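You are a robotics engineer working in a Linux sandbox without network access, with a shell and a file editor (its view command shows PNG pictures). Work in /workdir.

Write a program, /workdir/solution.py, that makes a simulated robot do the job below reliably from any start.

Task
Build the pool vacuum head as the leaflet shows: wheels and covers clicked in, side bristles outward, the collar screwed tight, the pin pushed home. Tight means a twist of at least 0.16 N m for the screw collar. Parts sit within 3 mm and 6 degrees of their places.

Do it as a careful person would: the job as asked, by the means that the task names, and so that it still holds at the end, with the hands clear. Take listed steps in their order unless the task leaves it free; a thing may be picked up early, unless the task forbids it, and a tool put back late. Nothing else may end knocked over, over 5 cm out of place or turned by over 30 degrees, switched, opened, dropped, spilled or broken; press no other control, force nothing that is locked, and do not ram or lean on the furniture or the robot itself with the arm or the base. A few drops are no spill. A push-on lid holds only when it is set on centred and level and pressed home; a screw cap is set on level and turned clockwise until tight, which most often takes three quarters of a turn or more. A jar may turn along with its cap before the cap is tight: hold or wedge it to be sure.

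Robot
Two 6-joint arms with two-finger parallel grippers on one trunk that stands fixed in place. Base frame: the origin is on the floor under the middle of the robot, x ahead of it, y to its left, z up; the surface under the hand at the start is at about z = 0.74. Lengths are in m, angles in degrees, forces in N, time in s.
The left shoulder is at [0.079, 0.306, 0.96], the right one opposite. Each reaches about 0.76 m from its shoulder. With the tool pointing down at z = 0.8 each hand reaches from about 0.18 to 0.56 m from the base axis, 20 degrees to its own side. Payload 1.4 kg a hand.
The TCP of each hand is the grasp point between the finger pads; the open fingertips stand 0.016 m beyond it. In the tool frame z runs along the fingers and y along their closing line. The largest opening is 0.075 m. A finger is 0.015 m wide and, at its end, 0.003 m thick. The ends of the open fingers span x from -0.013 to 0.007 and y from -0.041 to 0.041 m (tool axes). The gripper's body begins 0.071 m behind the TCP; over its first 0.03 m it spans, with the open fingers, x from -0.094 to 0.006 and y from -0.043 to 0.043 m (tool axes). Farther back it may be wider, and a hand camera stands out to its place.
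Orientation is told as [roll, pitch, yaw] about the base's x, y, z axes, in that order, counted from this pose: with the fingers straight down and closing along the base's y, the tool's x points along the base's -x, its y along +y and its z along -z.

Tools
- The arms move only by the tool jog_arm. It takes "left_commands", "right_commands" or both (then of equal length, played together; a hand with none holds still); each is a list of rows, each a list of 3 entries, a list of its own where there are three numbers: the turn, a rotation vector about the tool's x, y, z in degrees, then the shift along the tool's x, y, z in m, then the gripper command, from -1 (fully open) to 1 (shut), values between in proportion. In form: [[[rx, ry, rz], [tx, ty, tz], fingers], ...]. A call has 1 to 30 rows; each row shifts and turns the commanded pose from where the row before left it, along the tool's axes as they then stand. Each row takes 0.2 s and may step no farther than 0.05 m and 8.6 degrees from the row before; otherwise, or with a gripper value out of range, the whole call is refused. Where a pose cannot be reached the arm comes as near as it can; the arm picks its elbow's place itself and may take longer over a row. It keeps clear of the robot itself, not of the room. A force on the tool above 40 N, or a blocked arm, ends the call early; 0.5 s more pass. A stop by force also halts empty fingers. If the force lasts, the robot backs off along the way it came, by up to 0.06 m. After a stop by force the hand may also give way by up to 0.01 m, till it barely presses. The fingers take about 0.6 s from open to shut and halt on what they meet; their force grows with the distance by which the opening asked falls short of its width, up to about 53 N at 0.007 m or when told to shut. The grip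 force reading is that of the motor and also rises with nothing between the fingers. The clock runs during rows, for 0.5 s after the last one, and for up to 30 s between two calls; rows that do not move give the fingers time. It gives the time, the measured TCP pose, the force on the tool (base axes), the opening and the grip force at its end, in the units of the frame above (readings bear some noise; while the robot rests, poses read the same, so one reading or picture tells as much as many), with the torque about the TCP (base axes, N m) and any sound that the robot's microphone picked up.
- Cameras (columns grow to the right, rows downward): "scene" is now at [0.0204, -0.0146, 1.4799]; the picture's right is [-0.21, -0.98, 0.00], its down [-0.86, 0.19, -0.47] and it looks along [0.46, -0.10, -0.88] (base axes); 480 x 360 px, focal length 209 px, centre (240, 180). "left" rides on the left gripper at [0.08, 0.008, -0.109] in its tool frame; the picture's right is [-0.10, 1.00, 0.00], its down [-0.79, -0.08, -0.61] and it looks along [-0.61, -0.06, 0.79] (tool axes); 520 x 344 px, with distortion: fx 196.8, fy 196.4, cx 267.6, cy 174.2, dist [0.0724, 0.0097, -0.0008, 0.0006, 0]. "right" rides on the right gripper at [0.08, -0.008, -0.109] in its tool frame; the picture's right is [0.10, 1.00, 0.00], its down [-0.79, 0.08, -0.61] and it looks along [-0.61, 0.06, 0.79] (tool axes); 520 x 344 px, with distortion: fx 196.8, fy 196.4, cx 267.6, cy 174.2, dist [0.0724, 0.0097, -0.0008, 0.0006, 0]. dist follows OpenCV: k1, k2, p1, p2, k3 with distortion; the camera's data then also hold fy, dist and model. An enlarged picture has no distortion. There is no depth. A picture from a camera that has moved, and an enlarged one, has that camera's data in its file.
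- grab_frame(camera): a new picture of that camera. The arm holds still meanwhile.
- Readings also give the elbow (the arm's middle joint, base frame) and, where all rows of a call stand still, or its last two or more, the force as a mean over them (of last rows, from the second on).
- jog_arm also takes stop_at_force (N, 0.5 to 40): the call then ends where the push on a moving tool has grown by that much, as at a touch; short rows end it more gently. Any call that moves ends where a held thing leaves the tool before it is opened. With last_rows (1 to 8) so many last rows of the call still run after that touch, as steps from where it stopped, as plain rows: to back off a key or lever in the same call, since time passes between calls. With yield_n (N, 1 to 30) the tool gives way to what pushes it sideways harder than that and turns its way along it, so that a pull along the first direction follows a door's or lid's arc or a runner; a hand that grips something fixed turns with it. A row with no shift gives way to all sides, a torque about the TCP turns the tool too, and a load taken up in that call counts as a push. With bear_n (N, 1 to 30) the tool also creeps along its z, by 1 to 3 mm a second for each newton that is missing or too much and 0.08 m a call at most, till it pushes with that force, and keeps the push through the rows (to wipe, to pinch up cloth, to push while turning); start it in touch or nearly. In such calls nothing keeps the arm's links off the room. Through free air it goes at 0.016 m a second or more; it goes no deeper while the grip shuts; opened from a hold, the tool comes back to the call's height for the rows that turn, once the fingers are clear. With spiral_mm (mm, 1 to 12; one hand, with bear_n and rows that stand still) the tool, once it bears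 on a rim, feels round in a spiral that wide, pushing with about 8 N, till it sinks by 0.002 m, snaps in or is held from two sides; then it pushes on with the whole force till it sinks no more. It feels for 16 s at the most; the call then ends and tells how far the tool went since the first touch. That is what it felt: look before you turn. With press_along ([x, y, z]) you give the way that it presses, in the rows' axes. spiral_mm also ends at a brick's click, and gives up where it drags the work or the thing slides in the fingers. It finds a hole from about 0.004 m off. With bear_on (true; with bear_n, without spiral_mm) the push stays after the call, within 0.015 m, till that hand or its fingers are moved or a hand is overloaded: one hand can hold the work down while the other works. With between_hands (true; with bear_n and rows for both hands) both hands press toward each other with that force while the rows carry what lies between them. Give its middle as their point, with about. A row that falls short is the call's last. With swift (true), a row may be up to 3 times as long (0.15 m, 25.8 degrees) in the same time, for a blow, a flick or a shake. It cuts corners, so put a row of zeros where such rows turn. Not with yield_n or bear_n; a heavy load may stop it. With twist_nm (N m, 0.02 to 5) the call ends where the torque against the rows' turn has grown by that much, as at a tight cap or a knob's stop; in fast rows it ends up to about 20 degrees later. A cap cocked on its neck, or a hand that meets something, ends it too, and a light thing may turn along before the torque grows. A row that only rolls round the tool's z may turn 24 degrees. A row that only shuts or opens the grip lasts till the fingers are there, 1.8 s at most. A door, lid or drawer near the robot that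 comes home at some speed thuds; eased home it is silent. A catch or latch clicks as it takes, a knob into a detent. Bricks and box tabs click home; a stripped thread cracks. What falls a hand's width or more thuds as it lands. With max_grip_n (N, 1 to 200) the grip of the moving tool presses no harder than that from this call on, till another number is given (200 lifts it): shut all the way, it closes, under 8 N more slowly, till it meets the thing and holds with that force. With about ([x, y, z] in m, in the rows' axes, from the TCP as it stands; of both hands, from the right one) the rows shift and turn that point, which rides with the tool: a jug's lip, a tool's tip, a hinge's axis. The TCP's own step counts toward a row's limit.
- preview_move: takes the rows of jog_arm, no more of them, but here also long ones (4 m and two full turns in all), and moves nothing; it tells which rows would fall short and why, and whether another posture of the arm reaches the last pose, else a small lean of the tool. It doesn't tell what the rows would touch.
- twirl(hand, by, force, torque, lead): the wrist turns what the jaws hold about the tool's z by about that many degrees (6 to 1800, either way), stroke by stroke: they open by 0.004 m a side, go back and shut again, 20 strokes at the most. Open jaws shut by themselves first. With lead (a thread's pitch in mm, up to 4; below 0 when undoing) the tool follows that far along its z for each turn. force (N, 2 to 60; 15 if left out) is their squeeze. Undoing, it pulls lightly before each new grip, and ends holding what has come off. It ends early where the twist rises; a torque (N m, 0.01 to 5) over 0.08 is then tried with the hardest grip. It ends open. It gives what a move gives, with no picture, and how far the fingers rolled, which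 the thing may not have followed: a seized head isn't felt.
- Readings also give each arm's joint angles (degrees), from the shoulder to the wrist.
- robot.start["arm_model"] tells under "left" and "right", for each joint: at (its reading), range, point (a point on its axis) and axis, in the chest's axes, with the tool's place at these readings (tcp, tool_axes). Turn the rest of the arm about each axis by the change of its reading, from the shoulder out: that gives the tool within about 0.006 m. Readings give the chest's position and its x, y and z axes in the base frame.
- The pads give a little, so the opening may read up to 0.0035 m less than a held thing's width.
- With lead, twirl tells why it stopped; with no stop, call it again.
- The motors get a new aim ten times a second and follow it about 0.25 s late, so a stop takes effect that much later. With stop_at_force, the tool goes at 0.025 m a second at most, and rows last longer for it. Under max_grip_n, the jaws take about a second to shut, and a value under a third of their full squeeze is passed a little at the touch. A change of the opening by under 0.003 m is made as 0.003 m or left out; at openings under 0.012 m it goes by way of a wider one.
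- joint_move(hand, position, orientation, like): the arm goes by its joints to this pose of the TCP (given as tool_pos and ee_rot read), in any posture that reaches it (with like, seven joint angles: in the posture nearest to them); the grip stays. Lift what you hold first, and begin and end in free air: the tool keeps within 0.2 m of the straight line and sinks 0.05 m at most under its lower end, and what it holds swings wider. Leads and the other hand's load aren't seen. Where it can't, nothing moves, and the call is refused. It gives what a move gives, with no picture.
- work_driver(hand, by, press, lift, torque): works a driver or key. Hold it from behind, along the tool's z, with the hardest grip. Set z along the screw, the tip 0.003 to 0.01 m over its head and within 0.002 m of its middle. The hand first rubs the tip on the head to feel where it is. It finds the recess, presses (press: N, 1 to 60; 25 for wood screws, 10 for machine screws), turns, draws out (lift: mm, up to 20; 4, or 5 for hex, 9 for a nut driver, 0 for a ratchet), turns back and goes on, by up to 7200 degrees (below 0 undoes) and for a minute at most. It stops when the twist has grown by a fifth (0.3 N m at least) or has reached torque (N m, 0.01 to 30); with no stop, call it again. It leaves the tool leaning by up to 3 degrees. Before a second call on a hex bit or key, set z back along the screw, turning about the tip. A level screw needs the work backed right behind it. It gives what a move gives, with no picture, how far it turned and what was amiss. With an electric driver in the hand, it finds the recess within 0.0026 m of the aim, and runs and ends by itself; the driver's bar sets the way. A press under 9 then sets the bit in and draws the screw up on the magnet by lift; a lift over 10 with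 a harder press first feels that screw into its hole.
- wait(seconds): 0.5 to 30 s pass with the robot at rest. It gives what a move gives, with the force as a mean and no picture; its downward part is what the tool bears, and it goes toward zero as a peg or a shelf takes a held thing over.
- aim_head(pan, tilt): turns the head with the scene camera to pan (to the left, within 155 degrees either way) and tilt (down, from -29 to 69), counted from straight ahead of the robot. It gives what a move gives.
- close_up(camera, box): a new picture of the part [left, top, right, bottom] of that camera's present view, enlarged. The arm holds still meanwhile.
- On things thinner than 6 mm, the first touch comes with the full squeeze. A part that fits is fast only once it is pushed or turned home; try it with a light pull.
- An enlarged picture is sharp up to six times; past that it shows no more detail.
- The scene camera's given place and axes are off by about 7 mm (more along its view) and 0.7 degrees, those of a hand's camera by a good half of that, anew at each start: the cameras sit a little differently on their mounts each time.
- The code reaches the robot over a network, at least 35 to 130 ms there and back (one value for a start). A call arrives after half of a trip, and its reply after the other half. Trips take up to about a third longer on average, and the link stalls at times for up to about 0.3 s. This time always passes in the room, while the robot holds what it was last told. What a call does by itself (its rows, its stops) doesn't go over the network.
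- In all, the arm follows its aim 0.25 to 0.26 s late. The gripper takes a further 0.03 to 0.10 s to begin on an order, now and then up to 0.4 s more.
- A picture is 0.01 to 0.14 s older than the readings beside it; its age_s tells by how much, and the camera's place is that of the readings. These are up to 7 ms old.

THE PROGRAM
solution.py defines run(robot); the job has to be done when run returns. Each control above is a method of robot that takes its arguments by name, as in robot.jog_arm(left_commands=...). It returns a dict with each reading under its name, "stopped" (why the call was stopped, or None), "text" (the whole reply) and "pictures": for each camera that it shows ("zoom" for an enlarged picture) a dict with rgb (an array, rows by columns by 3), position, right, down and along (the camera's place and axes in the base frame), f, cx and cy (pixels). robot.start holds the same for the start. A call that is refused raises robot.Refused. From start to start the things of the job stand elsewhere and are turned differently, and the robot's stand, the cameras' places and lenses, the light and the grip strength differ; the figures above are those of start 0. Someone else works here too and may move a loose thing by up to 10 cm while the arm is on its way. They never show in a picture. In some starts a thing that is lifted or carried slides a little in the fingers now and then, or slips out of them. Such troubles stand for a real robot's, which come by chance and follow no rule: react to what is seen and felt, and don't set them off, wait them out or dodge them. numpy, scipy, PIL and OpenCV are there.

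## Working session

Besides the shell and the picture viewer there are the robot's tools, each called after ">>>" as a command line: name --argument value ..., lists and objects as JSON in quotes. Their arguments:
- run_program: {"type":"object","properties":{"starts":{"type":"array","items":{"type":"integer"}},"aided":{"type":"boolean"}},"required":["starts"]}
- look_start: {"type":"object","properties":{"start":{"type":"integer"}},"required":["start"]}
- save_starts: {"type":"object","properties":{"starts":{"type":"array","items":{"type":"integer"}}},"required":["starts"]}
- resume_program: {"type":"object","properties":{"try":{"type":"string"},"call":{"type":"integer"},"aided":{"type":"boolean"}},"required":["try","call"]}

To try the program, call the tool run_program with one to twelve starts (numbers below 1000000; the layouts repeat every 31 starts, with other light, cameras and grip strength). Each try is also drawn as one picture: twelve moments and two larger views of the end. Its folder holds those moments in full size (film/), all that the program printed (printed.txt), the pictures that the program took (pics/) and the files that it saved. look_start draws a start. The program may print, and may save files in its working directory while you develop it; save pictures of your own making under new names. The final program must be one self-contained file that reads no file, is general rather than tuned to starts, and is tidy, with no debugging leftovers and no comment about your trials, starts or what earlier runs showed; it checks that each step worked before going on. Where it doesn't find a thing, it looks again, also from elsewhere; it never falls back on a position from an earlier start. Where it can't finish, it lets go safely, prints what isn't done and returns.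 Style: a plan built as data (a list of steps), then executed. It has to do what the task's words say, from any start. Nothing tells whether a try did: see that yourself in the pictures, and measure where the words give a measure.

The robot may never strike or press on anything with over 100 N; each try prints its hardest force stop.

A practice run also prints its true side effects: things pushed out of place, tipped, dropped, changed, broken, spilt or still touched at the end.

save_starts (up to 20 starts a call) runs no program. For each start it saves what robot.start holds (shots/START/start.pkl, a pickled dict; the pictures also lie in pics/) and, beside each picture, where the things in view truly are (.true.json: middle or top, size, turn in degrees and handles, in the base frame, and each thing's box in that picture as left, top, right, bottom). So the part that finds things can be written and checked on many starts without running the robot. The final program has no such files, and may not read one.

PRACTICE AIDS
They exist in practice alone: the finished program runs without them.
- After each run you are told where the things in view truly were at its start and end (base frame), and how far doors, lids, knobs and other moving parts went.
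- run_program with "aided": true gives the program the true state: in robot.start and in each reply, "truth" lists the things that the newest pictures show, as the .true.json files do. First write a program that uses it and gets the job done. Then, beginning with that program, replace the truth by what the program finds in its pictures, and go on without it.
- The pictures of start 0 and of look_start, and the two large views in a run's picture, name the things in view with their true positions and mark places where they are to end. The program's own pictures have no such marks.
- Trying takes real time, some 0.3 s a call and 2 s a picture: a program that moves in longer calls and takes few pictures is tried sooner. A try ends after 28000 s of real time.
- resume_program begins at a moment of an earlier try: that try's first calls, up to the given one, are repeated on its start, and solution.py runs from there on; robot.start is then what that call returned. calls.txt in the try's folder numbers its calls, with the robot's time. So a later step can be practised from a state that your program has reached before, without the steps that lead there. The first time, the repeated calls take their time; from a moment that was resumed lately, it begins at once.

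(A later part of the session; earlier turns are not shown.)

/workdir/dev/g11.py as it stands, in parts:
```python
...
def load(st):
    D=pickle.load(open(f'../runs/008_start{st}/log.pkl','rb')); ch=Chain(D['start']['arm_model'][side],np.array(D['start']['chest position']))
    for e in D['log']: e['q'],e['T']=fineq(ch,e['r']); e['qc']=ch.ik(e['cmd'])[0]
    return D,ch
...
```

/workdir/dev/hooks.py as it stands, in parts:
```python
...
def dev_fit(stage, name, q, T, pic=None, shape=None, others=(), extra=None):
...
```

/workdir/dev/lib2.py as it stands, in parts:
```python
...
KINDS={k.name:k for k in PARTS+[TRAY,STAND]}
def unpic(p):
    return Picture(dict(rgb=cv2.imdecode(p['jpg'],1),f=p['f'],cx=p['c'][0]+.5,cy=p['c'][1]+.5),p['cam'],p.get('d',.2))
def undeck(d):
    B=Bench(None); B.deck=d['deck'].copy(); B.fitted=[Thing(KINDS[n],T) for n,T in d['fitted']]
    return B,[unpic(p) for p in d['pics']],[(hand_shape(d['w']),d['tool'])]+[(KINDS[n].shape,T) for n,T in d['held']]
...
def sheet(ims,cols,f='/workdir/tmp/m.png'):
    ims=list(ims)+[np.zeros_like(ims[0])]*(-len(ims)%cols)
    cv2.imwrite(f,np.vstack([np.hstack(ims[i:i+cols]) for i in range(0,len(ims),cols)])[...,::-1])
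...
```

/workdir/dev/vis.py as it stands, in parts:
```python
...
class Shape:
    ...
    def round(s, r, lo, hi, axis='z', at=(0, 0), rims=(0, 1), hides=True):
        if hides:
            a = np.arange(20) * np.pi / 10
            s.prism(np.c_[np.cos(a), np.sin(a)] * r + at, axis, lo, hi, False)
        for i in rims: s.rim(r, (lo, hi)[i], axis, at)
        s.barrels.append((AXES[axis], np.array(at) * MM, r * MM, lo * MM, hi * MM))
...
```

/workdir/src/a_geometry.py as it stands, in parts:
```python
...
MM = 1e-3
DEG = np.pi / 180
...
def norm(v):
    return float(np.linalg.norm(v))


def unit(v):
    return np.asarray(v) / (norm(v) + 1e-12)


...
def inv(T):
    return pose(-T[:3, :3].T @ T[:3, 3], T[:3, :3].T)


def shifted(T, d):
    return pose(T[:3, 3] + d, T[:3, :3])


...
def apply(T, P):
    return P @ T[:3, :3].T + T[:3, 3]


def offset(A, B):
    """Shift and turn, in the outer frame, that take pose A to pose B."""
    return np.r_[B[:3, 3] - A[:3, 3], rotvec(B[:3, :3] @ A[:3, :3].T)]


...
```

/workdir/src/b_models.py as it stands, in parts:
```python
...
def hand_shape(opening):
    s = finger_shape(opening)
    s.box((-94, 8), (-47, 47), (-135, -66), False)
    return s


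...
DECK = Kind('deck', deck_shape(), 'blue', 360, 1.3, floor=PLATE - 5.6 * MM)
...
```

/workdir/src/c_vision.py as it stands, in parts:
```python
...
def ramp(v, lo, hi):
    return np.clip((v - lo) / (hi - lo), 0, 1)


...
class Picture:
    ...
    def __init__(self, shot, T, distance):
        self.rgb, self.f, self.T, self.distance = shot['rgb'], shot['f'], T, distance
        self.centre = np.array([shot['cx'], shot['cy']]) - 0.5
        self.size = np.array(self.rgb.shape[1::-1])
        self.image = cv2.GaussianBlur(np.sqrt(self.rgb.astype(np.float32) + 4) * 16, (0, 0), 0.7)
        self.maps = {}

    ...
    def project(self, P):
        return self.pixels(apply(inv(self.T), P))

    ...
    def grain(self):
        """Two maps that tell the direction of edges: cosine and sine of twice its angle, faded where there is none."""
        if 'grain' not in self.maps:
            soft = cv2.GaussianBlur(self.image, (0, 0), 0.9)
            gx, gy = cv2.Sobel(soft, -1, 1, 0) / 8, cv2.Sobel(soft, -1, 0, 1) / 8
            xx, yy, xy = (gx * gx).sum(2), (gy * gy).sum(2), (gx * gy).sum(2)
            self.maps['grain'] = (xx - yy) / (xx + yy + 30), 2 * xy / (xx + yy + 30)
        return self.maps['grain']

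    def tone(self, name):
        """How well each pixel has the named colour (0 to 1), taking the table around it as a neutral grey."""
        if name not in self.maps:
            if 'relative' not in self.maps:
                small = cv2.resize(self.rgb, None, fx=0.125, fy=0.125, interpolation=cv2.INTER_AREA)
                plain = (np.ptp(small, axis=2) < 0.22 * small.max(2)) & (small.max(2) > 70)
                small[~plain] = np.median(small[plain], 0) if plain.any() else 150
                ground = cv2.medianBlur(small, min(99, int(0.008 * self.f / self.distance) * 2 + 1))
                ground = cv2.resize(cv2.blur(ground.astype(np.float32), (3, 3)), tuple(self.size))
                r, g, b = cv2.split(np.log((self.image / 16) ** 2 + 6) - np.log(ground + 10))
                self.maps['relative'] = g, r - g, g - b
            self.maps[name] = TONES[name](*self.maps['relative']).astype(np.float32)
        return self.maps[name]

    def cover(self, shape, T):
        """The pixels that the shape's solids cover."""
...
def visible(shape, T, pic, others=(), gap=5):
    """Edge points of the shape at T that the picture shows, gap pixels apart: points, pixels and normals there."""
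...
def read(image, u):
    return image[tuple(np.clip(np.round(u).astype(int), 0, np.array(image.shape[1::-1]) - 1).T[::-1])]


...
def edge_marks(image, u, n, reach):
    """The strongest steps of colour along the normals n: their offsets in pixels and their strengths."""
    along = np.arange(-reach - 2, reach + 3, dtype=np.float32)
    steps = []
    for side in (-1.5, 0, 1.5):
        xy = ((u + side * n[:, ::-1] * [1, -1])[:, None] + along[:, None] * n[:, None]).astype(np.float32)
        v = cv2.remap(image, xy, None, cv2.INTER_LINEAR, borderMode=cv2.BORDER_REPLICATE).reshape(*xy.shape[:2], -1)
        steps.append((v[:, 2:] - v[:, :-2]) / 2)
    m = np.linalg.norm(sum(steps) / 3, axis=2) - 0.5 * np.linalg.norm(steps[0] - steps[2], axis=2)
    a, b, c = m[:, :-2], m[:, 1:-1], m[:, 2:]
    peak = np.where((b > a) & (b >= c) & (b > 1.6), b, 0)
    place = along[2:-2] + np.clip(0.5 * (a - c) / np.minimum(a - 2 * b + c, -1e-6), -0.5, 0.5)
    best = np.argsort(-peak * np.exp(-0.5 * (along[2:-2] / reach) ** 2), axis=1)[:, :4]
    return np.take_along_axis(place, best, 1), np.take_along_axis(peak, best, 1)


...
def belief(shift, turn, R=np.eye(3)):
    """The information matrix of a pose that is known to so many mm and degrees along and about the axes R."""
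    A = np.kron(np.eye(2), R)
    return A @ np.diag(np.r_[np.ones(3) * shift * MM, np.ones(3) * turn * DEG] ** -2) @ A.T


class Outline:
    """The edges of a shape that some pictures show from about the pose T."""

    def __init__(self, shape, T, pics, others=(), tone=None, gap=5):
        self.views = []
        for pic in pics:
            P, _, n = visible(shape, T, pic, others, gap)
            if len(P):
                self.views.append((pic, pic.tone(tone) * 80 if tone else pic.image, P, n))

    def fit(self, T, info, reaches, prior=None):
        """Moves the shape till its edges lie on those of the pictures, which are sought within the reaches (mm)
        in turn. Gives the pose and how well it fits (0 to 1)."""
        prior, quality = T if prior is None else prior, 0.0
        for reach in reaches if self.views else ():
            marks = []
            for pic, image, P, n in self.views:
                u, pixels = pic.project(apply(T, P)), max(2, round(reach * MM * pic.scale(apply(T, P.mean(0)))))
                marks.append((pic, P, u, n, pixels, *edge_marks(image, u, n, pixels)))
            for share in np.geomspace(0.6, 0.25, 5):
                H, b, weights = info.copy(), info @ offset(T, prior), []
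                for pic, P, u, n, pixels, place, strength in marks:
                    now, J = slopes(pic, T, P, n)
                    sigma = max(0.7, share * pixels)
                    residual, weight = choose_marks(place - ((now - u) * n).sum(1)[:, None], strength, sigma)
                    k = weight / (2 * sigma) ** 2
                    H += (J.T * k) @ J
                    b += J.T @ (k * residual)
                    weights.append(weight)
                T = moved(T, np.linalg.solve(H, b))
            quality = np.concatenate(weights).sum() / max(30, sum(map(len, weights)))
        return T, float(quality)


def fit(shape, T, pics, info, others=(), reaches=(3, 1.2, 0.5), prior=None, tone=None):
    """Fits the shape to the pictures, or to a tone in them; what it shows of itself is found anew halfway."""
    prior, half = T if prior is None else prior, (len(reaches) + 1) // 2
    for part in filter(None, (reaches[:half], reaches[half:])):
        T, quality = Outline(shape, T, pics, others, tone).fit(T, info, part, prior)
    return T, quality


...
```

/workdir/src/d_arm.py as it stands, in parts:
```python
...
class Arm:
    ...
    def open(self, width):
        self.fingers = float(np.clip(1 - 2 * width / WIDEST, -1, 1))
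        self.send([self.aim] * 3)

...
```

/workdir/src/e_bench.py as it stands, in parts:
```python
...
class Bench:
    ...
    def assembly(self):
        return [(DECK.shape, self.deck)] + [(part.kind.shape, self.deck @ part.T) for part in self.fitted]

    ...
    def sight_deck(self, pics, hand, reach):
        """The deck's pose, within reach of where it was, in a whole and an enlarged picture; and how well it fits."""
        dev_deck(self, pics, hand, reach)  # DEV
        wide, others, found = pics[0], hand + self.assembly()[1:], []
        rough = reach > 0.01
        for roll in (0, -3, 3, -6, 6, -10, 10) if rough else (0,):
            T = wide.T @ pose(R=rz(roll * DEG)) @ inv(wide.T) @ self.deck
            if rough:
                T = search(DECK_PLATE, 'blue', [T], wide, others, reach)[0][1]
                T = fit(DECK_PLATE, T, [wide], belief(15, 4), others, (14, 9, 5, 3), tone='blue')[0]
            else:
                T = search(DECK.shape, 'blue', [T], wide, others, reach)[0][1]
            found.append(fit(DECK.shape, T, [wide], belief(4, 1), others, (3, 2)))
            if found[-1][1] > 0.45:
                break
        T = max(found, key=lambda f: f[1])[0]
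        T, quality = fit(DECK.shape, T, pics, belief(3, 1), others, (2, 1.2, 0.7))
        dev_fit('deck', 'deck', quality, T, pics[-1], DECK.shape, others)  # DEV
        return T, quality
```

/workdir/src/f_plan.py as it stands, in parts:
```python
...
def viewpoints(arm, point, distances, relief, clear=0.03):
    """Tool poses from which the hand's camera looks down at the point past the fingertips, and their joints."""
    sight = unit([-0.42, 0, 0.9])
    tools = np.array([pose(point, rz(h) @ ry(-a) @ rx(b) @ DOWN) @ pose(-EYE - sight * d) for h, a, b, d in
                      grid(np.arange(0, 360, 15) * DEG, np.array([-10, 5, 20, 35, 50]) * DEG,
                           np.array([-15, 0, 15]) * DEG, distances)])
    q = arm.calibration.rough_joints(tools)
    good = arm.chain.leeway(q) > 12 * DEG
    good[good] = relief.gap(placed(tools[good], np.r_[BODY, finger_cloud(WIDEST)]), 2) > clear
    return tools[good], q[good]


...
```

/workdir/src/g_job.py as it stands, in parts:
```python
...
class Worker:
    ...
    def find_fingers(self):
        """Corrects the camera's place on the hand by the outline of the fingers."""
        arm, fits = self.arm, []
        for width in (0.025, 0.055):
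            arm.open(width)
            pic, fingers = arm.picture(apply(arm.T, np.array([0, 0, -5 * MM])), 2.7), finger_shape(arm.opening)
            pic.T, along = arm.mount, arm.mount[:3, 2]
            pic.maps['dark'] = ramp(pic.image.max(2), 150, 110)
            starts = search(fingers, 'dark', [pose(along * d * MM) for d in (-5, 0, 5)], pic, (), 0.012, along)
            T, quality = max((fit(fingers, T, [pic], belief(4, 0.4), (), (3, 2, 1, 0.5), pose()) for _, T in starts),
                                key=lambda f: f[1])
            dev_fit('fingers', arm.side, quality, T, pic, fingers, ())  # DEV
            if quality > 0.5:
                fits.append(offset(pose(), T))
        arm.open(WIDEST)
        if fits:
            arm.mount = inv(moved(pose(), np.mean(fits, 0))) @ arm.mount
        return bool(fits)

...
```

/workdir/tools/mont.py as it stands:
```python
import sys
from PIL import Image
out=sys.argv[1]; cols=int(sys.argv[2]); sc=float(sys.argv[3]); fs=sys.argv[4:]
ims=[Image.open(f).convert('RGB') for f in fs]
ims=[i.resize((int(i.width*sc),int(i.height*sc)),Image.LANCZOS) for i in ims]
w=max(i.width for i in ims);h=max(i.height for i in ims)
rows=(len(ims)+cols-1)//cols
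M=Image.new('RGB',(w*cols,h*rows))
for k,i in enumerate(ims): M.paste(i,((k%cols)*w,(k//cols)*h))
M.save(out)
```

```bash
cd /workdir; python - <<'E'
import re
p='src/c_vision.py'; s=open(p).read()
old=s[s.index('class Outline:'):s.index('    def fit(self, T, info, reaches, prior=None):')]
new='''class Outline:
    """The edges of a shape that some pictures show from about the pose T; with a tone, its silhouette in that tone."""

    def __init__(self, shape, T, pics, others=(), tone=None, gap=5):
        self.views = []
        for pic in pics:
            P, u, n = visible(shape, T, pic, others, gap)
            if tone and len(P):
                mask = pic.cover(shape, T)
                outer = read(mask, u + 2 * n) != read(mask, u - 2 * n)
                P, n = P[outer], n[outer]
            if len(P):
                self.views.append((pic, pic.tone(tone) * 80 if tone else pic.image, P, n))

    def best(self, starts, info, step, margin, prior=None):
        """The best fit from these starts, and from hops of `step` mm as long as they better it by the margin."""
        best = (starts[0], -1.0)
        for _ in range(5):
            found = max((self.fit(T, info, (3, 1.5, 0.8), prior) for T in starts), key=lambda f: f[1])
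            if found[1] < best[1] + margin:
                break
            best, starts = found, [shifted(found[0], d * step * MM) for d in np.r_[np.eye(3), -np.eye(3)]]
        return best

'''
s=s.replace(old,new); open(p,'w').write(s)
p='src/e_bench.py'; s=open(p).read()
old=s[s.index("        wide, others, found = pics[0], hand + self.assembly()[1:], []"):s.index("        dev_fit('deck', 'deck'")]
new='''        others, T = hand + self.assembly()[1:], self.deck
        for reaches in [(30, 20), (12, 8), (5, 3)][reach <= 20 * MM:]:
            info = belief(reach / MM / 2, reach / MM / 8)
            T = Outline(DECK.shape, T, pics[:1], others, 'blue').fit(T, info, reaches, self.deck)[0]
        T = Outline(DECK.shape, T, pics, others, gap=8).best([self.deck, T], belief(6, 2), 4, 0.005)[0]
        T, quality = fit(DECK.shape, T, pics, belief(5, 2), others, (1.2, 0.7))
'''
s=s.replace(old,new); open(p,'w').write(s)
p='src/f_plan.py'; s=open(p).read()
s=s.replace("np.array([-10, 5, 20, 35, 50]) * DEG","np.array([-30, -15, 0, 12, 25]) * DEG")
open(p,'w').write(s)
E
cat dev/i6.py; cat > dev/j1.py <<'E'
from lib2 import *
# depth of held parts within an episode: sqrt image against plain image
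def mk(f,mode):
    pic=unpic(f); x=pic.rgb.astype(np.float32)
    if mode==1: pic.image=cv2.GaussianBlur(x*.75,(0,0),.7)
    if mode==2: pic.image=cv2.GaussianBlur(x**1.5/22,(0,0),.7)
    return pic
for run in ['012_start31','012_start33','012_start40','012_start49']:
    F=pickle.load(open(f'../runs/{run}/data.pkl','rb'))['fits']; eps=[]; prev=None
    for f in F:
        if f['stage']=='held':
            if prev!='held': eps.append([])
            eps[-1].append(f)
        prev=f['stage']
    for e in eps:
        k=KINDS[e[0]['name']]; out=[]
        e=e[:-2][:7] if len(e)>3 else e
        ref=inv(e[-1]['tool'])@e[-1]['T']
        for mode in (0,1,2):
            d=[]
            for f in e:
                pic=mk(f,mode); T0=f['tool']@ref; others=[(hand_shape(f['w']),f['tool'])]
                T,q=fit(k.shape,T0,[pic],belief(8,3),others,(1.5,1,.6,.5))
                d.append((norm(T[:3,3]-pic.T[:3,3])-norm(T0[:3,3]-pic.T[:3,3]))*1e3)
            out.append(' '.join('%4.1f'%v for v in d))
        print(run[-2:],'%-6s'%k.name,' | '.join(out))
E
cd dev; OMP_NUM_THREADS=1 python j1.py
```

```text
from lib2 import *
np.set_printoptions(precision=1)
for run in sys.argv[1:]:
    F=pickle.load(open(f'../runs/{run}/data.pkl','rb'))['fits']; cur=[]
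    for f in F+[dict(stage='end')]:
        if f['stage']=='held': cur.append(f)
        elif cur:
            d=np.array([norm((g['T']-g['cam'])[:3,3]) for g in cur])*1e3; y=np.array([(inv(g['tool'])@g['T'])[1,3] for g in cur])*1e3
            print(run[-2:],cur[0]['name'],cur[0]['n'],'y %.1f'%np.median(y),'d',' '.join('%.1f'%v for v in (d-np.median(d))[np.linspace(0,len(d)-1,min(len(d),14)).astype(int)]),'| %.0f q %.2f'%(np.median(d),np.median([g['q'] for g in cur]))); cur=[]
31 wheel   1.1  0.3  0.1  0.3  0.4  0.1  0.2 |  1.2  1.2  1.0  1.2  1.2  1.3  1.2 |  1.3  1.6  1.5  1.7  1.6  1.6  1.5
31 wheel   0.7 -0.1 |  0.6 -0.1 |  0.5 -0.1
31 wheel   1.5 -1.3  0.0 -0.0 -0.1  0.0 -0.0 |  2.0 -0.8  0.5  0.4  0.5  0.4  0.6 |  2.5 -0.4  0.9  0.7  1.0  0.8  1.0
33 wheel   2.8  0.3 -0.4  0.1  0.2  0.2 -0.3 |  2.8  1.5  1.6  1.7  1.4  2.2  1.7 |  3.5  2.9  3.5  2.9  2.3  2.9  2.8
40 wheel   3.0 -0.0 -0.1  0.0 -0.1  0.2  0.1 |  3.0  0.8  0.2  0.3  0.5  0.5  0.4 |  2.9  1.2  0.4  0.5  0.8  0.6  0.6
40 wheel   1.0 -0.1 -0.1  0.1  0.2  0.0  0.1 |  1.0  0.5  0.3  0.4  0.4  0.4  0.3 |  1.0  0.8  0.5  0.6  0.6  0.6  0.4
40 weight  2.4  0.5  0.8 -0.7 -0.3  0.4  1.6 |  2.3  1.1  0.9 -0.7 -0.6 -0.5 -3.5 |  2.3  1.2  0.9 -0.7 -0.2 -0.2 -3.5
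40 weight  1.4  0.9  0.2 -1.2 -0.5  1.2  0.4 |  1.4  0.7  0.1 -0.9  0.0 -0.7  0.2 |  1.3  0.7  0.2 -0.6  0.0 -0.6  0.2
40 cover   1.3  0.1 -0.1  0.1  0.0 |  0.6  0.1 -0.0  0.2  0.1 |  0.3  0.2  0.1  0.2  0.2
40 cover   1.1 -0.1 |  0.2 -0.3 | -0.3 -0.2
40 cover   1.5 -0.1 -0.2 -0.2 -0.1 -0.1 -0.1 |  0.9  0.1 -0.1 -0.1  0.1  0.1  0.1 |  0.7  0.2 -0.0  0.1  0.2  0.3  0.3
40 brush   0.2  0.3  0.3  0.3 -0.0 |  0.1  0.2  0.2  0.1 -0.1 | -0.2 -0.1 -0.1 -0.1 -0.3
40 brush   1.1 -0.1 | -0.1 -0.5 | -0.4 -1.2
40 brush   0.0  0.1  0.1 -0.0  0.4 -0.3 -0.1 | -0.0  0.1 -0.1 -0.1 -0.3 -0.1 -0.4 | -0.8  0.1 -0.4 -0.9 -0.8 -0.4 -0.4
49 wheel   0.5  0.3  0.7  0.2 -0.2  0.2 -0.0 |  0.5  0.4  1.0  0.1 -0.2  0.3  0.0 |  0.5  1.1  1.4  0.0 -0.0  0.3 -0.1
49 wheel   1.9  0.3  0.0  0.0  0.1  0.1 -0.0 |  1.9  0.4  0.1  0.1  0.1  0.3  0.1 |  1.8  0.6  0.2  0.1  0.1  0.3  0.3
```

```bash
cd /workdir/dev; ls ../runs/012_start33/pics | head -5; ls ../runs/012_start33/pics | wc -l; cat > j2.py <<'E'
from lib2 import *
# edge profile across strong edges, aligned at the half value
for run in ['012_start31','012_start33','012_start40','012_start49']:
    F=[f for f in pickle.load(open(f'../runs/{run}/data.pkl','rb'))['fits'] if f['stage']=='inspect'][:6]
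    P=[]
    for f in F:
        pic=unpic(f); g=pic.rgb[...,1].astype(np.float32); s=cv2.GaussianBlur(g,(0,0),1.5)
        gx,gy=cv2.Sobel(s,-1,1,0)/8,cv2.Sobel(s,-1,0,1)/8; m=np.hypot(gx,gy)
        ys,xs=np.nonzero((m>18)&(m>=cv2.dilate(m,np.ones((3,3)))*.97))
        t=np.arange(-8,8.01,.25,dtype=np.float32)
        for y,x in zip(ys,xs):
            n=np.array([gx[y,x],gy[y,x]])/m[y,x]; xy=(np.array([x,y])+t[:,None]*n).astype(np.float32)[None]
            v=cv2.remap(g,xy,None,cv2.INTER_CUBIC)[0]
            lo,hi=v[:10].mean(),v[-10:].mean()
            if v[:10].std()<4 and v[-10:].std()<4 and hi-lo>100 and lo<70 and hi<245:
                w=(v-lo)/(hi-lo); i=np.argmax(w>.5); c=t[i-1]+.25*(.5-w[i-1])/(w[i]-w[i-1])
                P.append(np.r_[np.interp(np.arange(-4,4.1,.5)+c,t,w),lo,hi])
    print(run,len(P),np.median(P,0))
E
OMP_NUM_THREADS=1 python j2.py
```

```text
000_left.json
000_left.png
000_right.json
000_right.png
000_scene.json
218
012_start31 2287 [  0.     0.     0.01   0.01  -0.01  -0.03   0.01   0.17   0.5    0.84   1.04   1.07   1.02   0.99   0.99   0.99   1.    21.45 141.17]
012_start33 1209 [  0.     0.01   0.01  -0.    -0.     0.02   0.12   0.28   0.5    0.72   0.88   0.97   1.01   1.01   1.     0.99   0.99  36.11 149.99]
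012_start40 1387 [  0.     0.     0.01   0.01  -0.01  -0.04  -0.01   0.16   0.5    0.86   1.06   1.07   1.01   0.98   0.99   0.99   0.99  19.71 139.26]
012_start49 1526 [  0.     0.     0.     0.01   0.01  -0.05  -0.14  -0.     0.5    1.02   1.16   1.05   0.97   0.98   0.99   1.     1.    37.24 152.25]
```

```bash
cd /workdir; python - <<'E'
p='src/c_vision.py'; s=open(p).read()
s=s.replace("self.image = cv2.GaussianBlur(np.sqrt(self.rgb.astype(np.float32) + 4) * 16, (0, 0), 0.7)","self.image = cv2.GaussianBlur(self.rgb.astype(np.float32), (0, 0), 0.7)")
s=s.replace("soft = cv2.GaussianBlur(self.image, (0, 0), 0.9)","soft = cv2.GaussianBlur(np.sqrt(self.image + 4) * 16, (0, 0), 0.9)")
s=s.replace("np.log((self.image / 16) ** 2 + 6)","np.log(self.image + 10)")
s=s.replace("steps.append((v[:, 2:] - v[:, :-2]) / 2)","steps.append((v[:, 2:] - v[:, :-2]) * 4 / np.sqrt(v.mean(1, keepdims=True) + 4))")
s=s.replace("pic.tone(tone) * 80 if tone else pic.image","pic.tone(tone) * 80 + 20 if tone else pic.image")
open(p,'w').write(s)
p='src/g_job.py'; s=open(p).read()
s=s.replace("ramp(pic.image.max(2), 150, 110)","ramp(pic.image.max(2), 84, 43)")
open(p,'w').write(s)
E
cd dev; cat h9.py; cat > j3.py <<'E'
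from lib2 import *
E=[];t0=time.time();bad=[];Q=[]
for run in ['012_start31','012_start33','012_start40','012_start49']:
    D=pickle.load(open(f'../runs/{run}/data.pkl','rb'))['decks']; G=pickle.load(open(f'../runs/{run}/gt.pkl','rb'))
    for d in D:
        if d['n'] not in G: continue
        B,pics,hand=undeck(d); T,q=B.sight_deck(pics,hand,d['reach']); g,gq=G[d['n']]
        at=apply(inv(g),d['tool'][:3,3]); e=norm(apply(T,at)-apply(g,at))*1e3; E.append((e,q-gq,d['reach']>.02)); Q.append(q)
        if e>1: bad.append('%s:%d %.0f %.2f'%(run[-2:],d['n'],e,q-gq))
E=np.array(E); print('big bad %d/%d small bad %d/%d median %.2f'%(((E[:,0]>1)&(E[:,2]>0)).sum(),E[:,2].sum(),((E[:,0]>1)&(E[:,2]==0)).sum(),(E[:,2]==0).sum(),np.median(E[:,0])),'%.2fs'%((time.time()-t0)/len(E)),bad[:14],np.percentile(Q,[0,5,50,95]),np.median(E[:,1]))
E
(OMP_NUM_THREADS=1 python j3.py > ../tmp/o1.txt &  OMP_NUM_THREADS=1 python h9.py > ../tmp/o2.txt; wait); cat ../tmp/o1.txt; cut -c1-200 ../tmp/o2.txt | tail -30
```

```text
from lib2 import *
names={'weight cover':'cover','fork pin':'pin','vacuum wheel':'wheel','ballast weight':'weight','slip ring':'ring','hose swivel':'swivel','side brush':'brush','pole fork':'fork','vacuum head deck':'deck'}
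for st in sys.argv[1:]:
    D=pickle.load(open(f'../runs/009_start{st}/scene.pkl','rb')); m=mosaic0(D); pic=Picture(m,given_pose(m),.85); t0=time.time()
    sys.modules["lib2"].mosaic=lambda r: pic
    SC=[]; sys.modules["lib2"].dev_fit=lambda a,n,s,T: SC.append((n,s)); B=Bench(None); B.overview(); bad=[]; E=[]
    d0=[np.array(t['centre'][:2])-B.deck[:2,3] for t in D['truth'] if 'deck' in t['name']][0]
    for t in D['truth']:
        n=names[t['name']]
        if n=='deck': continue
        d=min([norm(x.T[:2,3]+d0-t['centre'][:2]) for x in B.loose if x.kind.name==n]+[9]); E.append(d)
        if d>.03: bad.append(n)
    print(st,'missing',[k.name for k in PARTS+[TRAY,STAND] if B.missing(k)],'wrong',bad,'err %.0f %.0f'%(np.median(E)*1e3,max(e for e in E if e<.03)*1e3)," ".join("%s %.2f"%(k.name[:3],min([s for n,s in SC if n==k.name]+[9])) for k in PARTS+[TRAY,STAND]))
    im=draw(pic,[(t.kind.shape,t.T) for t in B.loose],1,gap=3)
    for t in B.loose: cv2.putText(im,t.kind.name,tuple(pic.project(t.T[:3,3]).astype(int)+[-20,45]),0,.7,(0,0,0),2)
    cv2.imwrite(f'../tmp/s{st}.png',im[100:620,260:1760,::-1])
big bad 1/100 small bad 2/64 median 0.08 0.30s ['40:6 3 -0.06', '40:170 3 -0.10', '40:318 6 0.11'] [0.39 0.43 0.49 0.54] 0.0024994891810349307
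```

```bash
cd /workdir/dev; (OMP_NUM_THREADS=1 python h9.py 31 33 34 35 37 38 > ../tmp/o1.txt &  OMP_NUM_THREADS=1 python h9.py 40 41 43 45 47 49 > ../tmp/o2.txt; wait); cat ../tmp/o1.txt ../tmp/o2.txt | cut -c1-200; cat > j4.py <<'E'
from lib2 import *
# along-ray offset of seated parts, and sizes
for run in sys.argv[1:]:
    F=pickle.load(open(f'../runs/{run}/data.pkl','rb'))['fits']
    for f in F:
        if f['stage']!='seated': continue
        k=KINDS[f['name']]; pic=unpic(f); others=[(hand_shape(f['w']),f['tool']),(DECK.shape,f['deck'])]
        D,qd=fit(DECK.shape,f['deck'],[pic],belief(.3,.1),[others[0],(k.shape,f['extra'])],(1,.6))
        T,q=Outline(k.shape,f['extra'],[pic],others).best([f['extra']],belief(3,3),2,.02)
        T,q=fit(k.shape,T,[pic],belief(3,3),others,(1,.6))
        d=offset(f['extra'],T)/U; ray=unit(f['extra'][:3,3]-pic.T[:3,3])
        print(run[-2:],'%-7s'%k.name,'%.2f'%q,d,'ray',ray,'along %.1f'%(d[:3]@ray),'across',d[:3]-ray*(d[:3]@ray))
E
python j4.py 012_start31 012_start40 012_start49 012_start33
```

```text
31 missing ['pin'] wrong [] err 4 6 whe 1.21 wei 1.94 cov 2.39 bru 2.15 rin 2.27 swi 1.26 col 2.45 for 1.12 pin 9.00 tra 1.92 sta 1.56
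33 missing [] wrong [] err 4 15 whe 1.20 wei 2.00 cov 2.35 bru 1.91 rin 2.22 swi 1.31 col 2.11 for 1.48 pin 2.03 tra 1.75 sta 1.55
34 missing ['brush'] wrong ['brush', 'brush'] err 3 16 whe 1.18 wei 1.62 cov 2.28 bru 1.95 rin 2.05 swi 1.17 col 2.09 for 1.52 pin 2.13 tra 1.71 sta 1.47
35 missing ['fork'] wrong ['fork', 'fork'] err 3 13 whe 1.25 wei 1.59 cov 2.38 bru 1.73 rin 2.01 swi 1.44 col 2.04 for 9.00 pin 2.10 tra 1.76 sta 1.42
37 missing [] wrong [] err 1 14 whe 1.32 wei 1.49 cov 2.45 bru 2.07 rin 2.23 swi 1.50 col 2.21 for 1.40 pin 2.17 tra 1.66 sta 1.51
38 missing [] wrong [] err 4 18 whe 1.33 wei 2.19 cov 2.49 bru 1.92 rin 2.37 swi 1.10 col 2.49 for 1.09 pin 2.22 tra 1.89 sta 1.55
40 missing [] wrong [] err 6 13 whe 1.37 wei 1.94 cov 2.46 bru 1.86 rin 2.29 swi 1.45 col 2.32 for 1.37 pin 2.24 tra 1.86 sta 1.49
41 missing [] wrong [] err 3 18 whe 1.24 wei 1.78 cov 2.40 bru 1.86 rin 2.06 swi 1.19 col 2.31 for 1.19 pin 2.05 tra 1.96 sta 1.44
43 missing [] wrong [] err 2 14 whe 1.45 wei 1.56 cov 2.39 bru 1.80 rin 2.04 swi 1.45 col 2.18 for 1.22 pin 1.98 tra 1.80 sta 1.47
45 missing [] wrong [] err 2 14 whe 1.05 wei 2.03 cov 2.30 bru 1.80 rin 2.25 swi 1.15 col 2.05 for 1.19 pin 2.10 tra 1.94 sta 1.43
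47 missing [] wrong [] err 3 13 whe 1.13 wei 1.56 cov 2.35 bru 1.75 rin 1.83 swi 1.25 col 2.13 for 1.23 pin 2.07 tra 1.71 sta 1.33
49 missing [] wrong [] err 3 15 whe 1.38 wei 1.56 cov 2.44 bru 1.85 rin 2.13 swi 1.23 col 2.22 for 1.59 pin 2.09 tra 1.71 sta 1.50
31 wheel   0.60 [-2.39  1.91  3.28 -0.33  0.01  0.39] ray [ 0.43 -0.02 -0.9 ] along -4.0 across [-0.66  1.82 -0.36]
40 wheel   0.63 [-1.02  0.01  1.53 -0.54  0.01 -1.16] ray [ 0.54 -0.07 -0.84] along -1.8 across [-0.03 -0.12 -0.01]
40 wheel   0.63 [-1.09 -0.09  1.52 -0.41 -0.01 -0.61] ray [ 0.53 -0.06 -0.85] along -1.9 across [-0.11 -0.21 -0.05]
40 weight  0.66 [ 0.43  0.19 -1.54  0.12 -0.42  0.11] ray [-0.06 -0.45 -0.89] along 1.3 across [ 0.51  0.76 -0.42]
40 weight  0.65 [-0.01 -0.51 -1.06 -0.45  0.21  0.4 ] ray [-0.06 -0.43 -0.9 ] along 1.2 across [ 0.06  0.   -0.01]
40 cover   0.80 [-2.03  3.37 -2.55  0.25 -2.62  0.4 ] ray [-0.05  0.4  -0.92] along 3.8 across [-1.83  1.86  0.92]
40 cover   0.78 [-0.04  1.94  0.57 -0.09 -0.57 -0.16] ray [-0.05 -0.43 -0.9 ] along -1.4 across [-0.1   1.35 -0.64]
40 brush   0.61 [1.29 0.35 2.99 2.18 0.09 0.05] ray [ 0.03 -0.27 -0.96] along -2.9 across [ 1.38 -0.45  0.17]
40 brush   0.66 [ 0.29 -0.58  1.26 -0.7   0.39  0.22] ray [ 0.03  0.46 -0.89] along -1.4 across [0.33 0.05 0.04]
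49 wheel   0.64 [-1.2   0.06  2.14 -1.22  0.07 -0.71] ray [ 0.4  -0.05 -0.91] along -2.4 across [-0.21 -0.06 -0.09]
```

```bash
cd /workdir; ls runs/012_start40/ov/*seated* runs/012_start31/ov/*seated*; python tools/mont.py tmp/m.png 3 1.0 runs/012_start40/ov/*seated* runs/012_start31/ov/*seated*
```

```text
runs/012_start31/ov/077_seated_wheel.jpg
runs/012_start40/ov/067_seated_wheel.jpg
runs/012_start40/ov/159_seated_wheel.jpg
runs/012_start40/ov/197_seated_weight.jpg
runs/012_start40/ov/223_seated_weight.jpg
runs/012_start40/ov/241_seated_cover.jpg
runs/012_start40/ov/270_seated_cover.jpg
runs/012_start40/ov/288_seated_brush.jpg
runs/012_start40/ov/321_seated_brush.jpg
```

View /workdir/tmp/m.png

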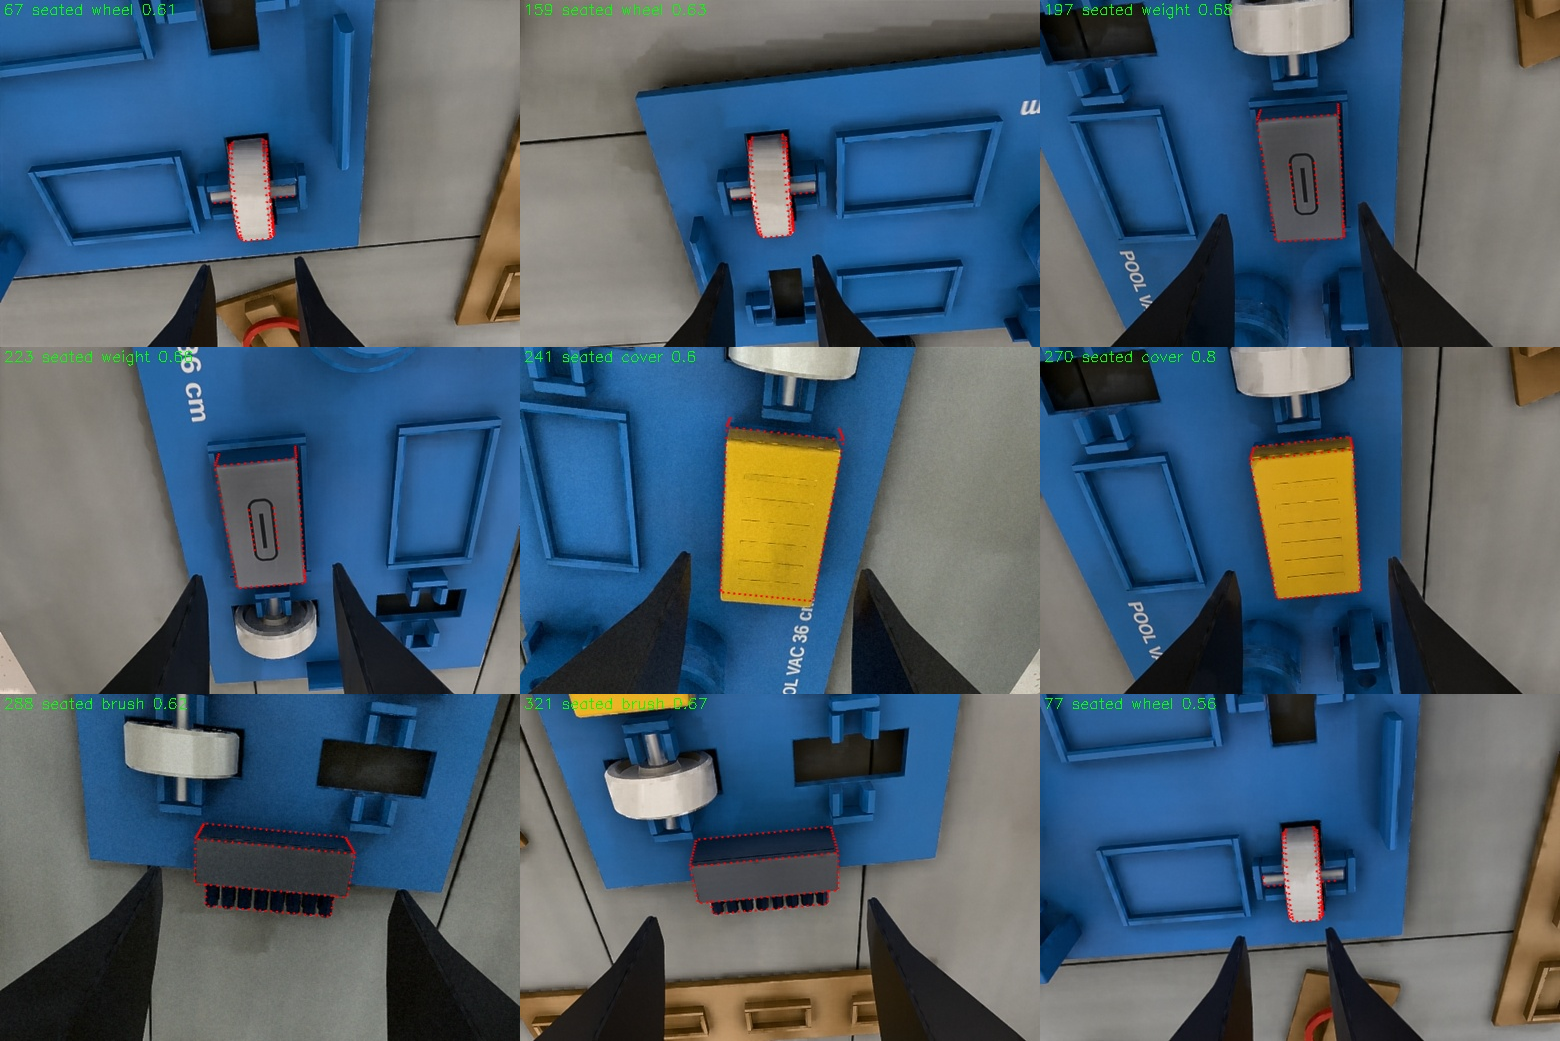

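```bash
cd /workdir; python - <<'E'
import json,glob
for s in range(20):
    seen={}
    for f in glob.glob(f'shots/{s}/pics/*.true.json'):
        d=json.load(open(f)); d=d if isinstance(d,list) else d.get('things',d)
        for t in d: seen.setdefault(t['name'],t)
    if s==0: print(seen['pole fork'])
    print(s,[(n[:8],[round(v,2) for v in seen[n]['centre'][:2]],seen[n].get('turn',seen[n].get('yaw'))) for n in ('vacuum head deck','pole fork','fork pin') if n in seen])
E
cat dev/h13.py; ls runs/00[234]*/ | head -40
```

```text
{'name': 'pole fork', 'centre': [0.5, -0.336, 0.802], 'size': [0.028, 0.028, 0.124], 'yaw': -109.0, 'tilt': 0, 'foot_top_z': [0.74, 0.864], 'box': [289, 134, 295, 151]}
0 [('vacuum h', [0.35, -0.14], -90.0), ('pole for', [0.5, -0.34], -109.0), ('fork pin', [0.57, -0.41], 64.0)]
1 [('vacuum h', [0.38, -0.11], -90.0), ('pole for', [0.56, -0.3], -109.0), ('fork pin', [0.57, -0.38], 80.0)]
2 [('vacuum h', [0.35, -0.07], -90.0), ('pole for', [0.49, -0.24], -92.0), ('fork pin', [0.27, -0.32], -120.0)]
3 [('vacuum h', [0.38, 0.04], -90.0), ('pole for', [0.54, -0.17], -91.0), ('fork pin', [0.41, -0.31], 102.0)]
4 [('vacuum h', [0.45, -0.04], -90.0), ('pole for', [0.58, -0.22], -61.0), ('fork pin', [0.55, -0.29], 163.0)]
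5 [('vacuum h', [0.42, 0.07], -90.0), ('pole for', [0.56, -0.11], -94.0), ('fork pin', [0.38, -0.41], 118.0)]
6 [('vacuum h', [0.38, 0.11], -90.0), ('pole for', [0.54, -0.05], -70.0), ('fork pin', [0.24, -0.12], 125.0)]
7 [('vacuum h', [0.42, 0.0], -90.0), ('pole for', [0.55, -0.18], -96.0)]
8 [('vacuum h', [0.42, 0.0], -90.0), ('pole for', [0.56, -0.2], -83.0), ('fork pin', [0.49, -0.24], 139.0)]
9 [('vacuum h', [0.38, 0.04], -90.0), ('pole for', [0.53, -0.16], -92.0)]
10 [('vacuum h', [0.42, -0.14], -90.0), ('pole for', [0.54, -0.32], -81.0), ('fork pin', [0.47, -0.53], -9.0)]
11 [('vacuum h', [0.38, 0.04], -90.0), ('pole for', [0.54, -0.15], -106.0)]
12 [('vacuum h', [0.38, -0.11], -90.0), ('pole for', [0.5, -0.29], -105.0), ('fork pin', [0.27, -0.38], 165.0)]
13 [('vacuum h', [0.35, 0.0], -90.0), ('pole for', [0.47, -0.18], -104.0), ('fork pin', [0.36, -0.44], 15.0)]
14 [('vacuum h', [0.38, -0.11], -90.0), ('pole for', [0.54, -0.31], -123.0), ('fork pin', [0.46, -0.52], 155.0)]
15 [('vacuum h', [0.38, -0.18], -90.0), ('pole for', [0.55, -0.35], -117.0), ('fork pin', [0.63, -0.46], -172.0)]
16 [('vacuum h', [0.38, 0.11], -90.0), ('pole for', [0.56, -0.09], -103.0), ('fork pin', [0.69, -0.23], 131.0)]
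17 [('vacuum h', [0.38, -0.04], -90.0), ('pole for', [0.55, -0.23], -69.0), ('fork pin', [0.5, -0.42], 151.0)]
18 [('vacuum h', [0.38, 0.04], -90.0), ('pole for', [0.53, -0.14], -67.0), ('fork pin', [0.26, -0.2], -116.0)]
19 [('vacuum h', [0.45, -0.11], -90.0)]
from lib2 import *
import lib2
for st in map(int,sys.argv[1:]):
    D=pickle.load(open(f'../runs/009_start{st}/scene.pkl','rb')); m=mosaic0(D); pic=Picture(m,given_pose(m),.85)
    lib2.mosaic=lambda r: pic
    class Rb: start=pickle.load(open(f'../shots/{st-31}/start.pkl','rb'))
    w=Worker(Rb); B=w.bench; B.overview(); out=[]; t0=time.time()
    for k in PARTS:
        L=[t for t in B.loose if t.kind is k]
        if not L: continue
        mid=np.mean([t.T for t in L],0); s=k.name[:3]+':'
        for seat in sorted(k.seats,key=lambda S:-apart(B.deck@S,mid))[:len(L)]:
            r=Route(B,w.arms,k,seat); th=r.choose([t for t in B.loose if t.kind is k]); c,arm,hold,tool=r.pick(th); B.loose.remove(th)
            try: arm.q=arm.calibration.joints(tool); T,ok=r.place(arm,hold); s+=' %s%.1f%s'%(arm.side[0],c,'' if ok else '*')
            except Trouble: s+=' X'
            B.fitted.append(Thing(k,seat))
        out.append(s)
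    print(st,B.deck[:2,3],' '.join(out),'%.0fs'%(time.time()-t0))
runs/002_start0/:
calls.txt
film
film.png
pics
printed.txt
solution.py

runs/003_start0/:
calls.txt
film
film.png
pics
printed.txt
solution.py

runs/004_start13/:
calls.txt
film
film.png
log.pkl
pics
printed.txt
solution.py
```

```bash
cd /workdir; grep -nE "standing|HEARD|SEATED|take|grip" runs/012_start40/log.txt | awk '/take/{print; n=0; next} {b[n++]=$0} /SEATED/{for(i=(n>7?n-7:0);i<n;i++)print b[i]}' | sed -E 's/^[0-9]+://; s/ +/ /g' | cut -c1-120 | tail -56; grep -E "standing|HEARD|SEATED" runs/012_start31/log.txt | awk '{b[n++]=$0} /SEATED/{for(i=n-6;i<n;i++)print b[i]}' | sed -E 's/ +/ /g'; sed -n '185,196p' runs/012_start40/calls.txt | cut -c1-200; cat runs/012_start40/printed.txt
```

```text
 359 496 standing [ 1.2 -1. 1.8] [-0.3 -0.4 0.2] F [-1.1 2.7 -0.5]
 361 499 HEARD snap
 363 499 standing [1.7 0.2 1.4] [0.2 0.3 0.5] F [ 0.8 0.2 18.7]
 363 499 standing [1.7 0.2 1.4] [0.2 0.3 0.5] F [ 0.8 0.2 18.7]
 367 502 standing [ 3.6 3.8 -1.9] [ 0.3 -0.5 0.3] F [-4.5 7.1 27. ]
 372 508 SEATED wheel 0.63 [-0.9 -0.1 1.3 -0.3 0. -0.5] ['snap']
 377 517 take weight left 0.0 at [375.1 474.2 751.1] w 0.0296 q [-29.3 44.2 94.7 42. 92.5 12.5]
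 433 576 standing [ 4.3 -2.5 13.5] [-0.8 -0.2 0.4] F [-2.4 1.7 -2.2]
 436 578 standing [0. 0.3 2.4] [-0. 1.5 0.3] F [-0.3 0.6 -2.5]
 437 581 standing [-0.9 0.6 -0.3] [ 0.1 0.2 -0.1] F [-0.5 -0.8 -3.1]
 441 583 standing [0.6 1.1 0.6] [ 0. 0.4 -0.1] F [ 2.6 -2. -0.1]
 441 583 standing [0.6 1.1 0.6] [ 0. 0.4 -0.1] F [ 2.6 -2. -0.1]
 445 586 standing [0.2 1.1 0. ] [ 0.1 0.7 -0.1] F [-0.6 0.1 6.5]
 450 592 SEATED weight 0.68 [ 0.5 0.6 -0.8 0.1 -0.2 0.2] []
 454 597 take weight left 0.0 at [428.2 564.8 750.5] w 0.0296 q [-32.6 62.2 59.8 58.7 90.9 -33.6]
 487 635 standing [ 2.2 -3.2 12.8] [-0.2 0.2 0.2] F [ 1.4 -1.5 -2.5]
 490 638 standing [-0.6 1. 0.8] [ 0.9 1. -0. ] F [-1.3 3.5 -2.8]
 491 640 standing [-0.1 -0.2 0.4] [-0.1 0.3 0.1] F [ 2.9 -3.5 -2.1]
 495 643 standing [-0.3 0.5 1.3] [ 0.2 0.6 -0.1] F [-1. 0.3 0.9]
 495 643 standing [-0.3 0.5 1.3] [ 0.2 0.6 -0.1] F [-1. 0.3 0.9]
 499 646 standing [-0.4 0.6 0.6] [0.2 0.6 0. ] F [-4.1 6.4 7.9]
 504 652 SEATED weight 0.66 [ 0.2 0.1 0.1 -0.1 -0.7 0.7] []
 510 668 take cover right 0.8 at [ 453.7 -358.4 748.7] w 0.0368 q [ -4. 50.5 83.8 46.9 88. -53.9]
 533 695 standing [-0.5 -0.7 9. ] [-0.5 0.3 0.3] F [-1.5 -1. 0.2]
 534 698 standing [1. 0.5 1.5] [-0.2 -0. 0.2] F [2.2 2.8 0.1]
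 538 700 standing [ 0.8 2.4 -1.5] [ 0.4 -1.3 0.7] F [-0.5 0.6 17. ]
 538 700 standing [ 0.8 2.4 -1.5] [ 0.4 -1.3 0.7] F [-0.5 0.6 17. ]
 539 702 HEARD snap
 542 703 standing [ 1.2 9.4 -4. ] [-0.9 -1.5 0.6] F [-1.6 -0.1 27.9]
 547 708 SEATED cover 0.60 [-2. -0.6 -2.3 0.5 -0.9 0.4] ['snap']
 551 714 take cover right 4.8 at [ 356.5 -332.1 748.7] w 0.0368 q [ -4.1 35.9 111.5 33.8 87.8 -20.2]
 577 769 take cover left 0.8 at [238.4 -65.8 746.9] w 0.0368 q [ 65.1 53. 77.8 49.8 91.1 -22.1]
 611 807 standing [-0.5 0.8 8.5] [ 1.1 0.3 -0.1] F [ 0.8 -0.5 1.3]
 612 809 standing [-0.6 -1.6 2.4] [ 0.3 -0.1 -0.1] F [ 0.5 -0.8 0.3]
 616 812 standing [-0.1 -2.2 0.8] [ 0.5 -0.3 -0.1] F [-0.4 0.4 15.7]
 616 812 standing [-0.1 -2.2 0.8] [ 0.5 -0.3 -0.1] F [-0.4 0.4 15.7]
 617 814 HEARD snap
 620 815 standing [ 0.3 -2.2 -0.1] [ 0.2 -0.2 -0. ] F [ 0.9 -0.4 28. ]
 625 820 SEATED cover 0.80 [-0. 2.2 0.9 -0.1 -0.3 -0.2] ['snap']
 632 837 take brush right 1.4 at [ 251.1 -212.7 753.9] w 0.057 q [ 30.9 28.1 127.4 35.3 93.2 -28.3]
 651 863 standing [ 3.9 1. 24.3] [ 0.5 -0.5 -0.2] F [-3. -0.4 -0.7]
 654 865 standing [-0.5 0.3 13.4] [ 0.2 1.1 -0.2] F [-3.3 -0.8 -0.9]
 655 868 standing [1.7 0.2 1.7] [ 0.3 0.2 -0.2] F [ 2.1 1.4 -0.3]
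 659 870 standing [0.3 0.3 1. ] [ 0.3 1. -0.2] F [-2.3 0.7 17.4]
 659 870 standing [0.3 0.3 1. ] [ 0.3 1. -0.2] F [-2.3 0.7 17.4]
 663 874 standing [0.3 0.3 1. ] [-0.3 1.1 0. ] F [-1.9 0.1 27.3]
 668 879 SEATED brush 0.62 [ 1.3 0.2 2.8 2. -0. 0.1] []
 674 891 take brush right 5.6 at [ 624.2 -258. 753.3] w 0.057 q [ 1.7 65. 56.1 31.1 77.6 -17.3]
 698 945 take brush left 1.2 at [239.8 -84.2 753.4] w 0.057 q [ 66.1 57.1 68.2 56.2 91.6 -21.7]
 738 994 standing [ 3.9 -0.8 24.4] [-0.3 -0.2 -0. ] F [ 0.4 -0.6 -1. ]
 741 996 standing [-0.4 -0.5 13.6] [-0.4 1.3 -0.1] F [-1.6 -0.3 -0.4]
 742 999 standing [-0.5 -2.2 4.3] [-0.5 0.2 -0.4] F [-4.1 2.8 1. ]
 746 1002 standing [-0.2 -0.3 3.7] [-0.4 0.2 -0.1] F [ 0.1 -0.4 17.1]
 746 1002 standing [-0.2 -0.3 3.7] [-0.4 0.2 -0.1] F [ 0.1 -0.4 17.1]
 750 1005 standing [-1.2 1.1 -3.2] [-0.4 2.8 0.3] F [-1.3 1.1 26.9]
 755 1010 SEATED brush 0.67 [ 0.3 -0.5 1.1 -0.6 0.2 0.1] []
 195 330 standing [-0.3 0.8 6.7] [0.4 0.4 0.2] F [-4. 3.6 -1.6]
 196 333 standing [ 1.3 -0.1 2.6] [-0. -0.1 0.2] F [ 0.7 -0.7 -0.9]
 200 336 standing [-0.9 -0.1 2.9] [0.2 0. 0.2] F [ 0.6 -0.9 17. ]
 200 336 standing [-0.9 -0.1 2.9] [0.2 0. 0.2] F [ 0.6 -0.9 17. ]
 204 339 standing [ 0.6 -1.3 0.7] [-0.5 -1.6 -0.1] F [ 0.7 -1.3 30.2]
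 209 344 SEATED wheel 0.56 [-2.1 2. 2.5 -0.3 -0. 0.5] []
185 324.2 s close_up
186 324.3 s close_up
187 326.4 s jog_arm
188 327.3 s jog_arm
189 327.4 s close_up
190 327.4 s close_up
191 329.0 s jog_arm
192 330.3 s jog_arm
193 332.6 s jog_arm
194 332.7 s close_up
195 332.7 s close_up
196 334.0 s joint_move
```

```bash
cd /workdir/dev; cat > j5.py <<'E'
from lib2 import *
ims=[]
for run,ns in (('012_start31',[77]),('012_start40',[67,159])):
    for f in pickle.load(open(f'../runs/{run}/data.pkl','rb'))['fits']:
        if f['n'] in ns:
            p=unpic(f); u=p.project(f['T'][:3,3]).astype(int); ims.append(cv2.resize(p.rgb[u[1]-70:u[1]+70,u[0]-75:u[0]+75],None,fx=3.4,fy=3.4,interpolation=cv2.INTER_CUBIC))
sheet(ims,3)
E
python j5.py
```

```text
(no output)
```

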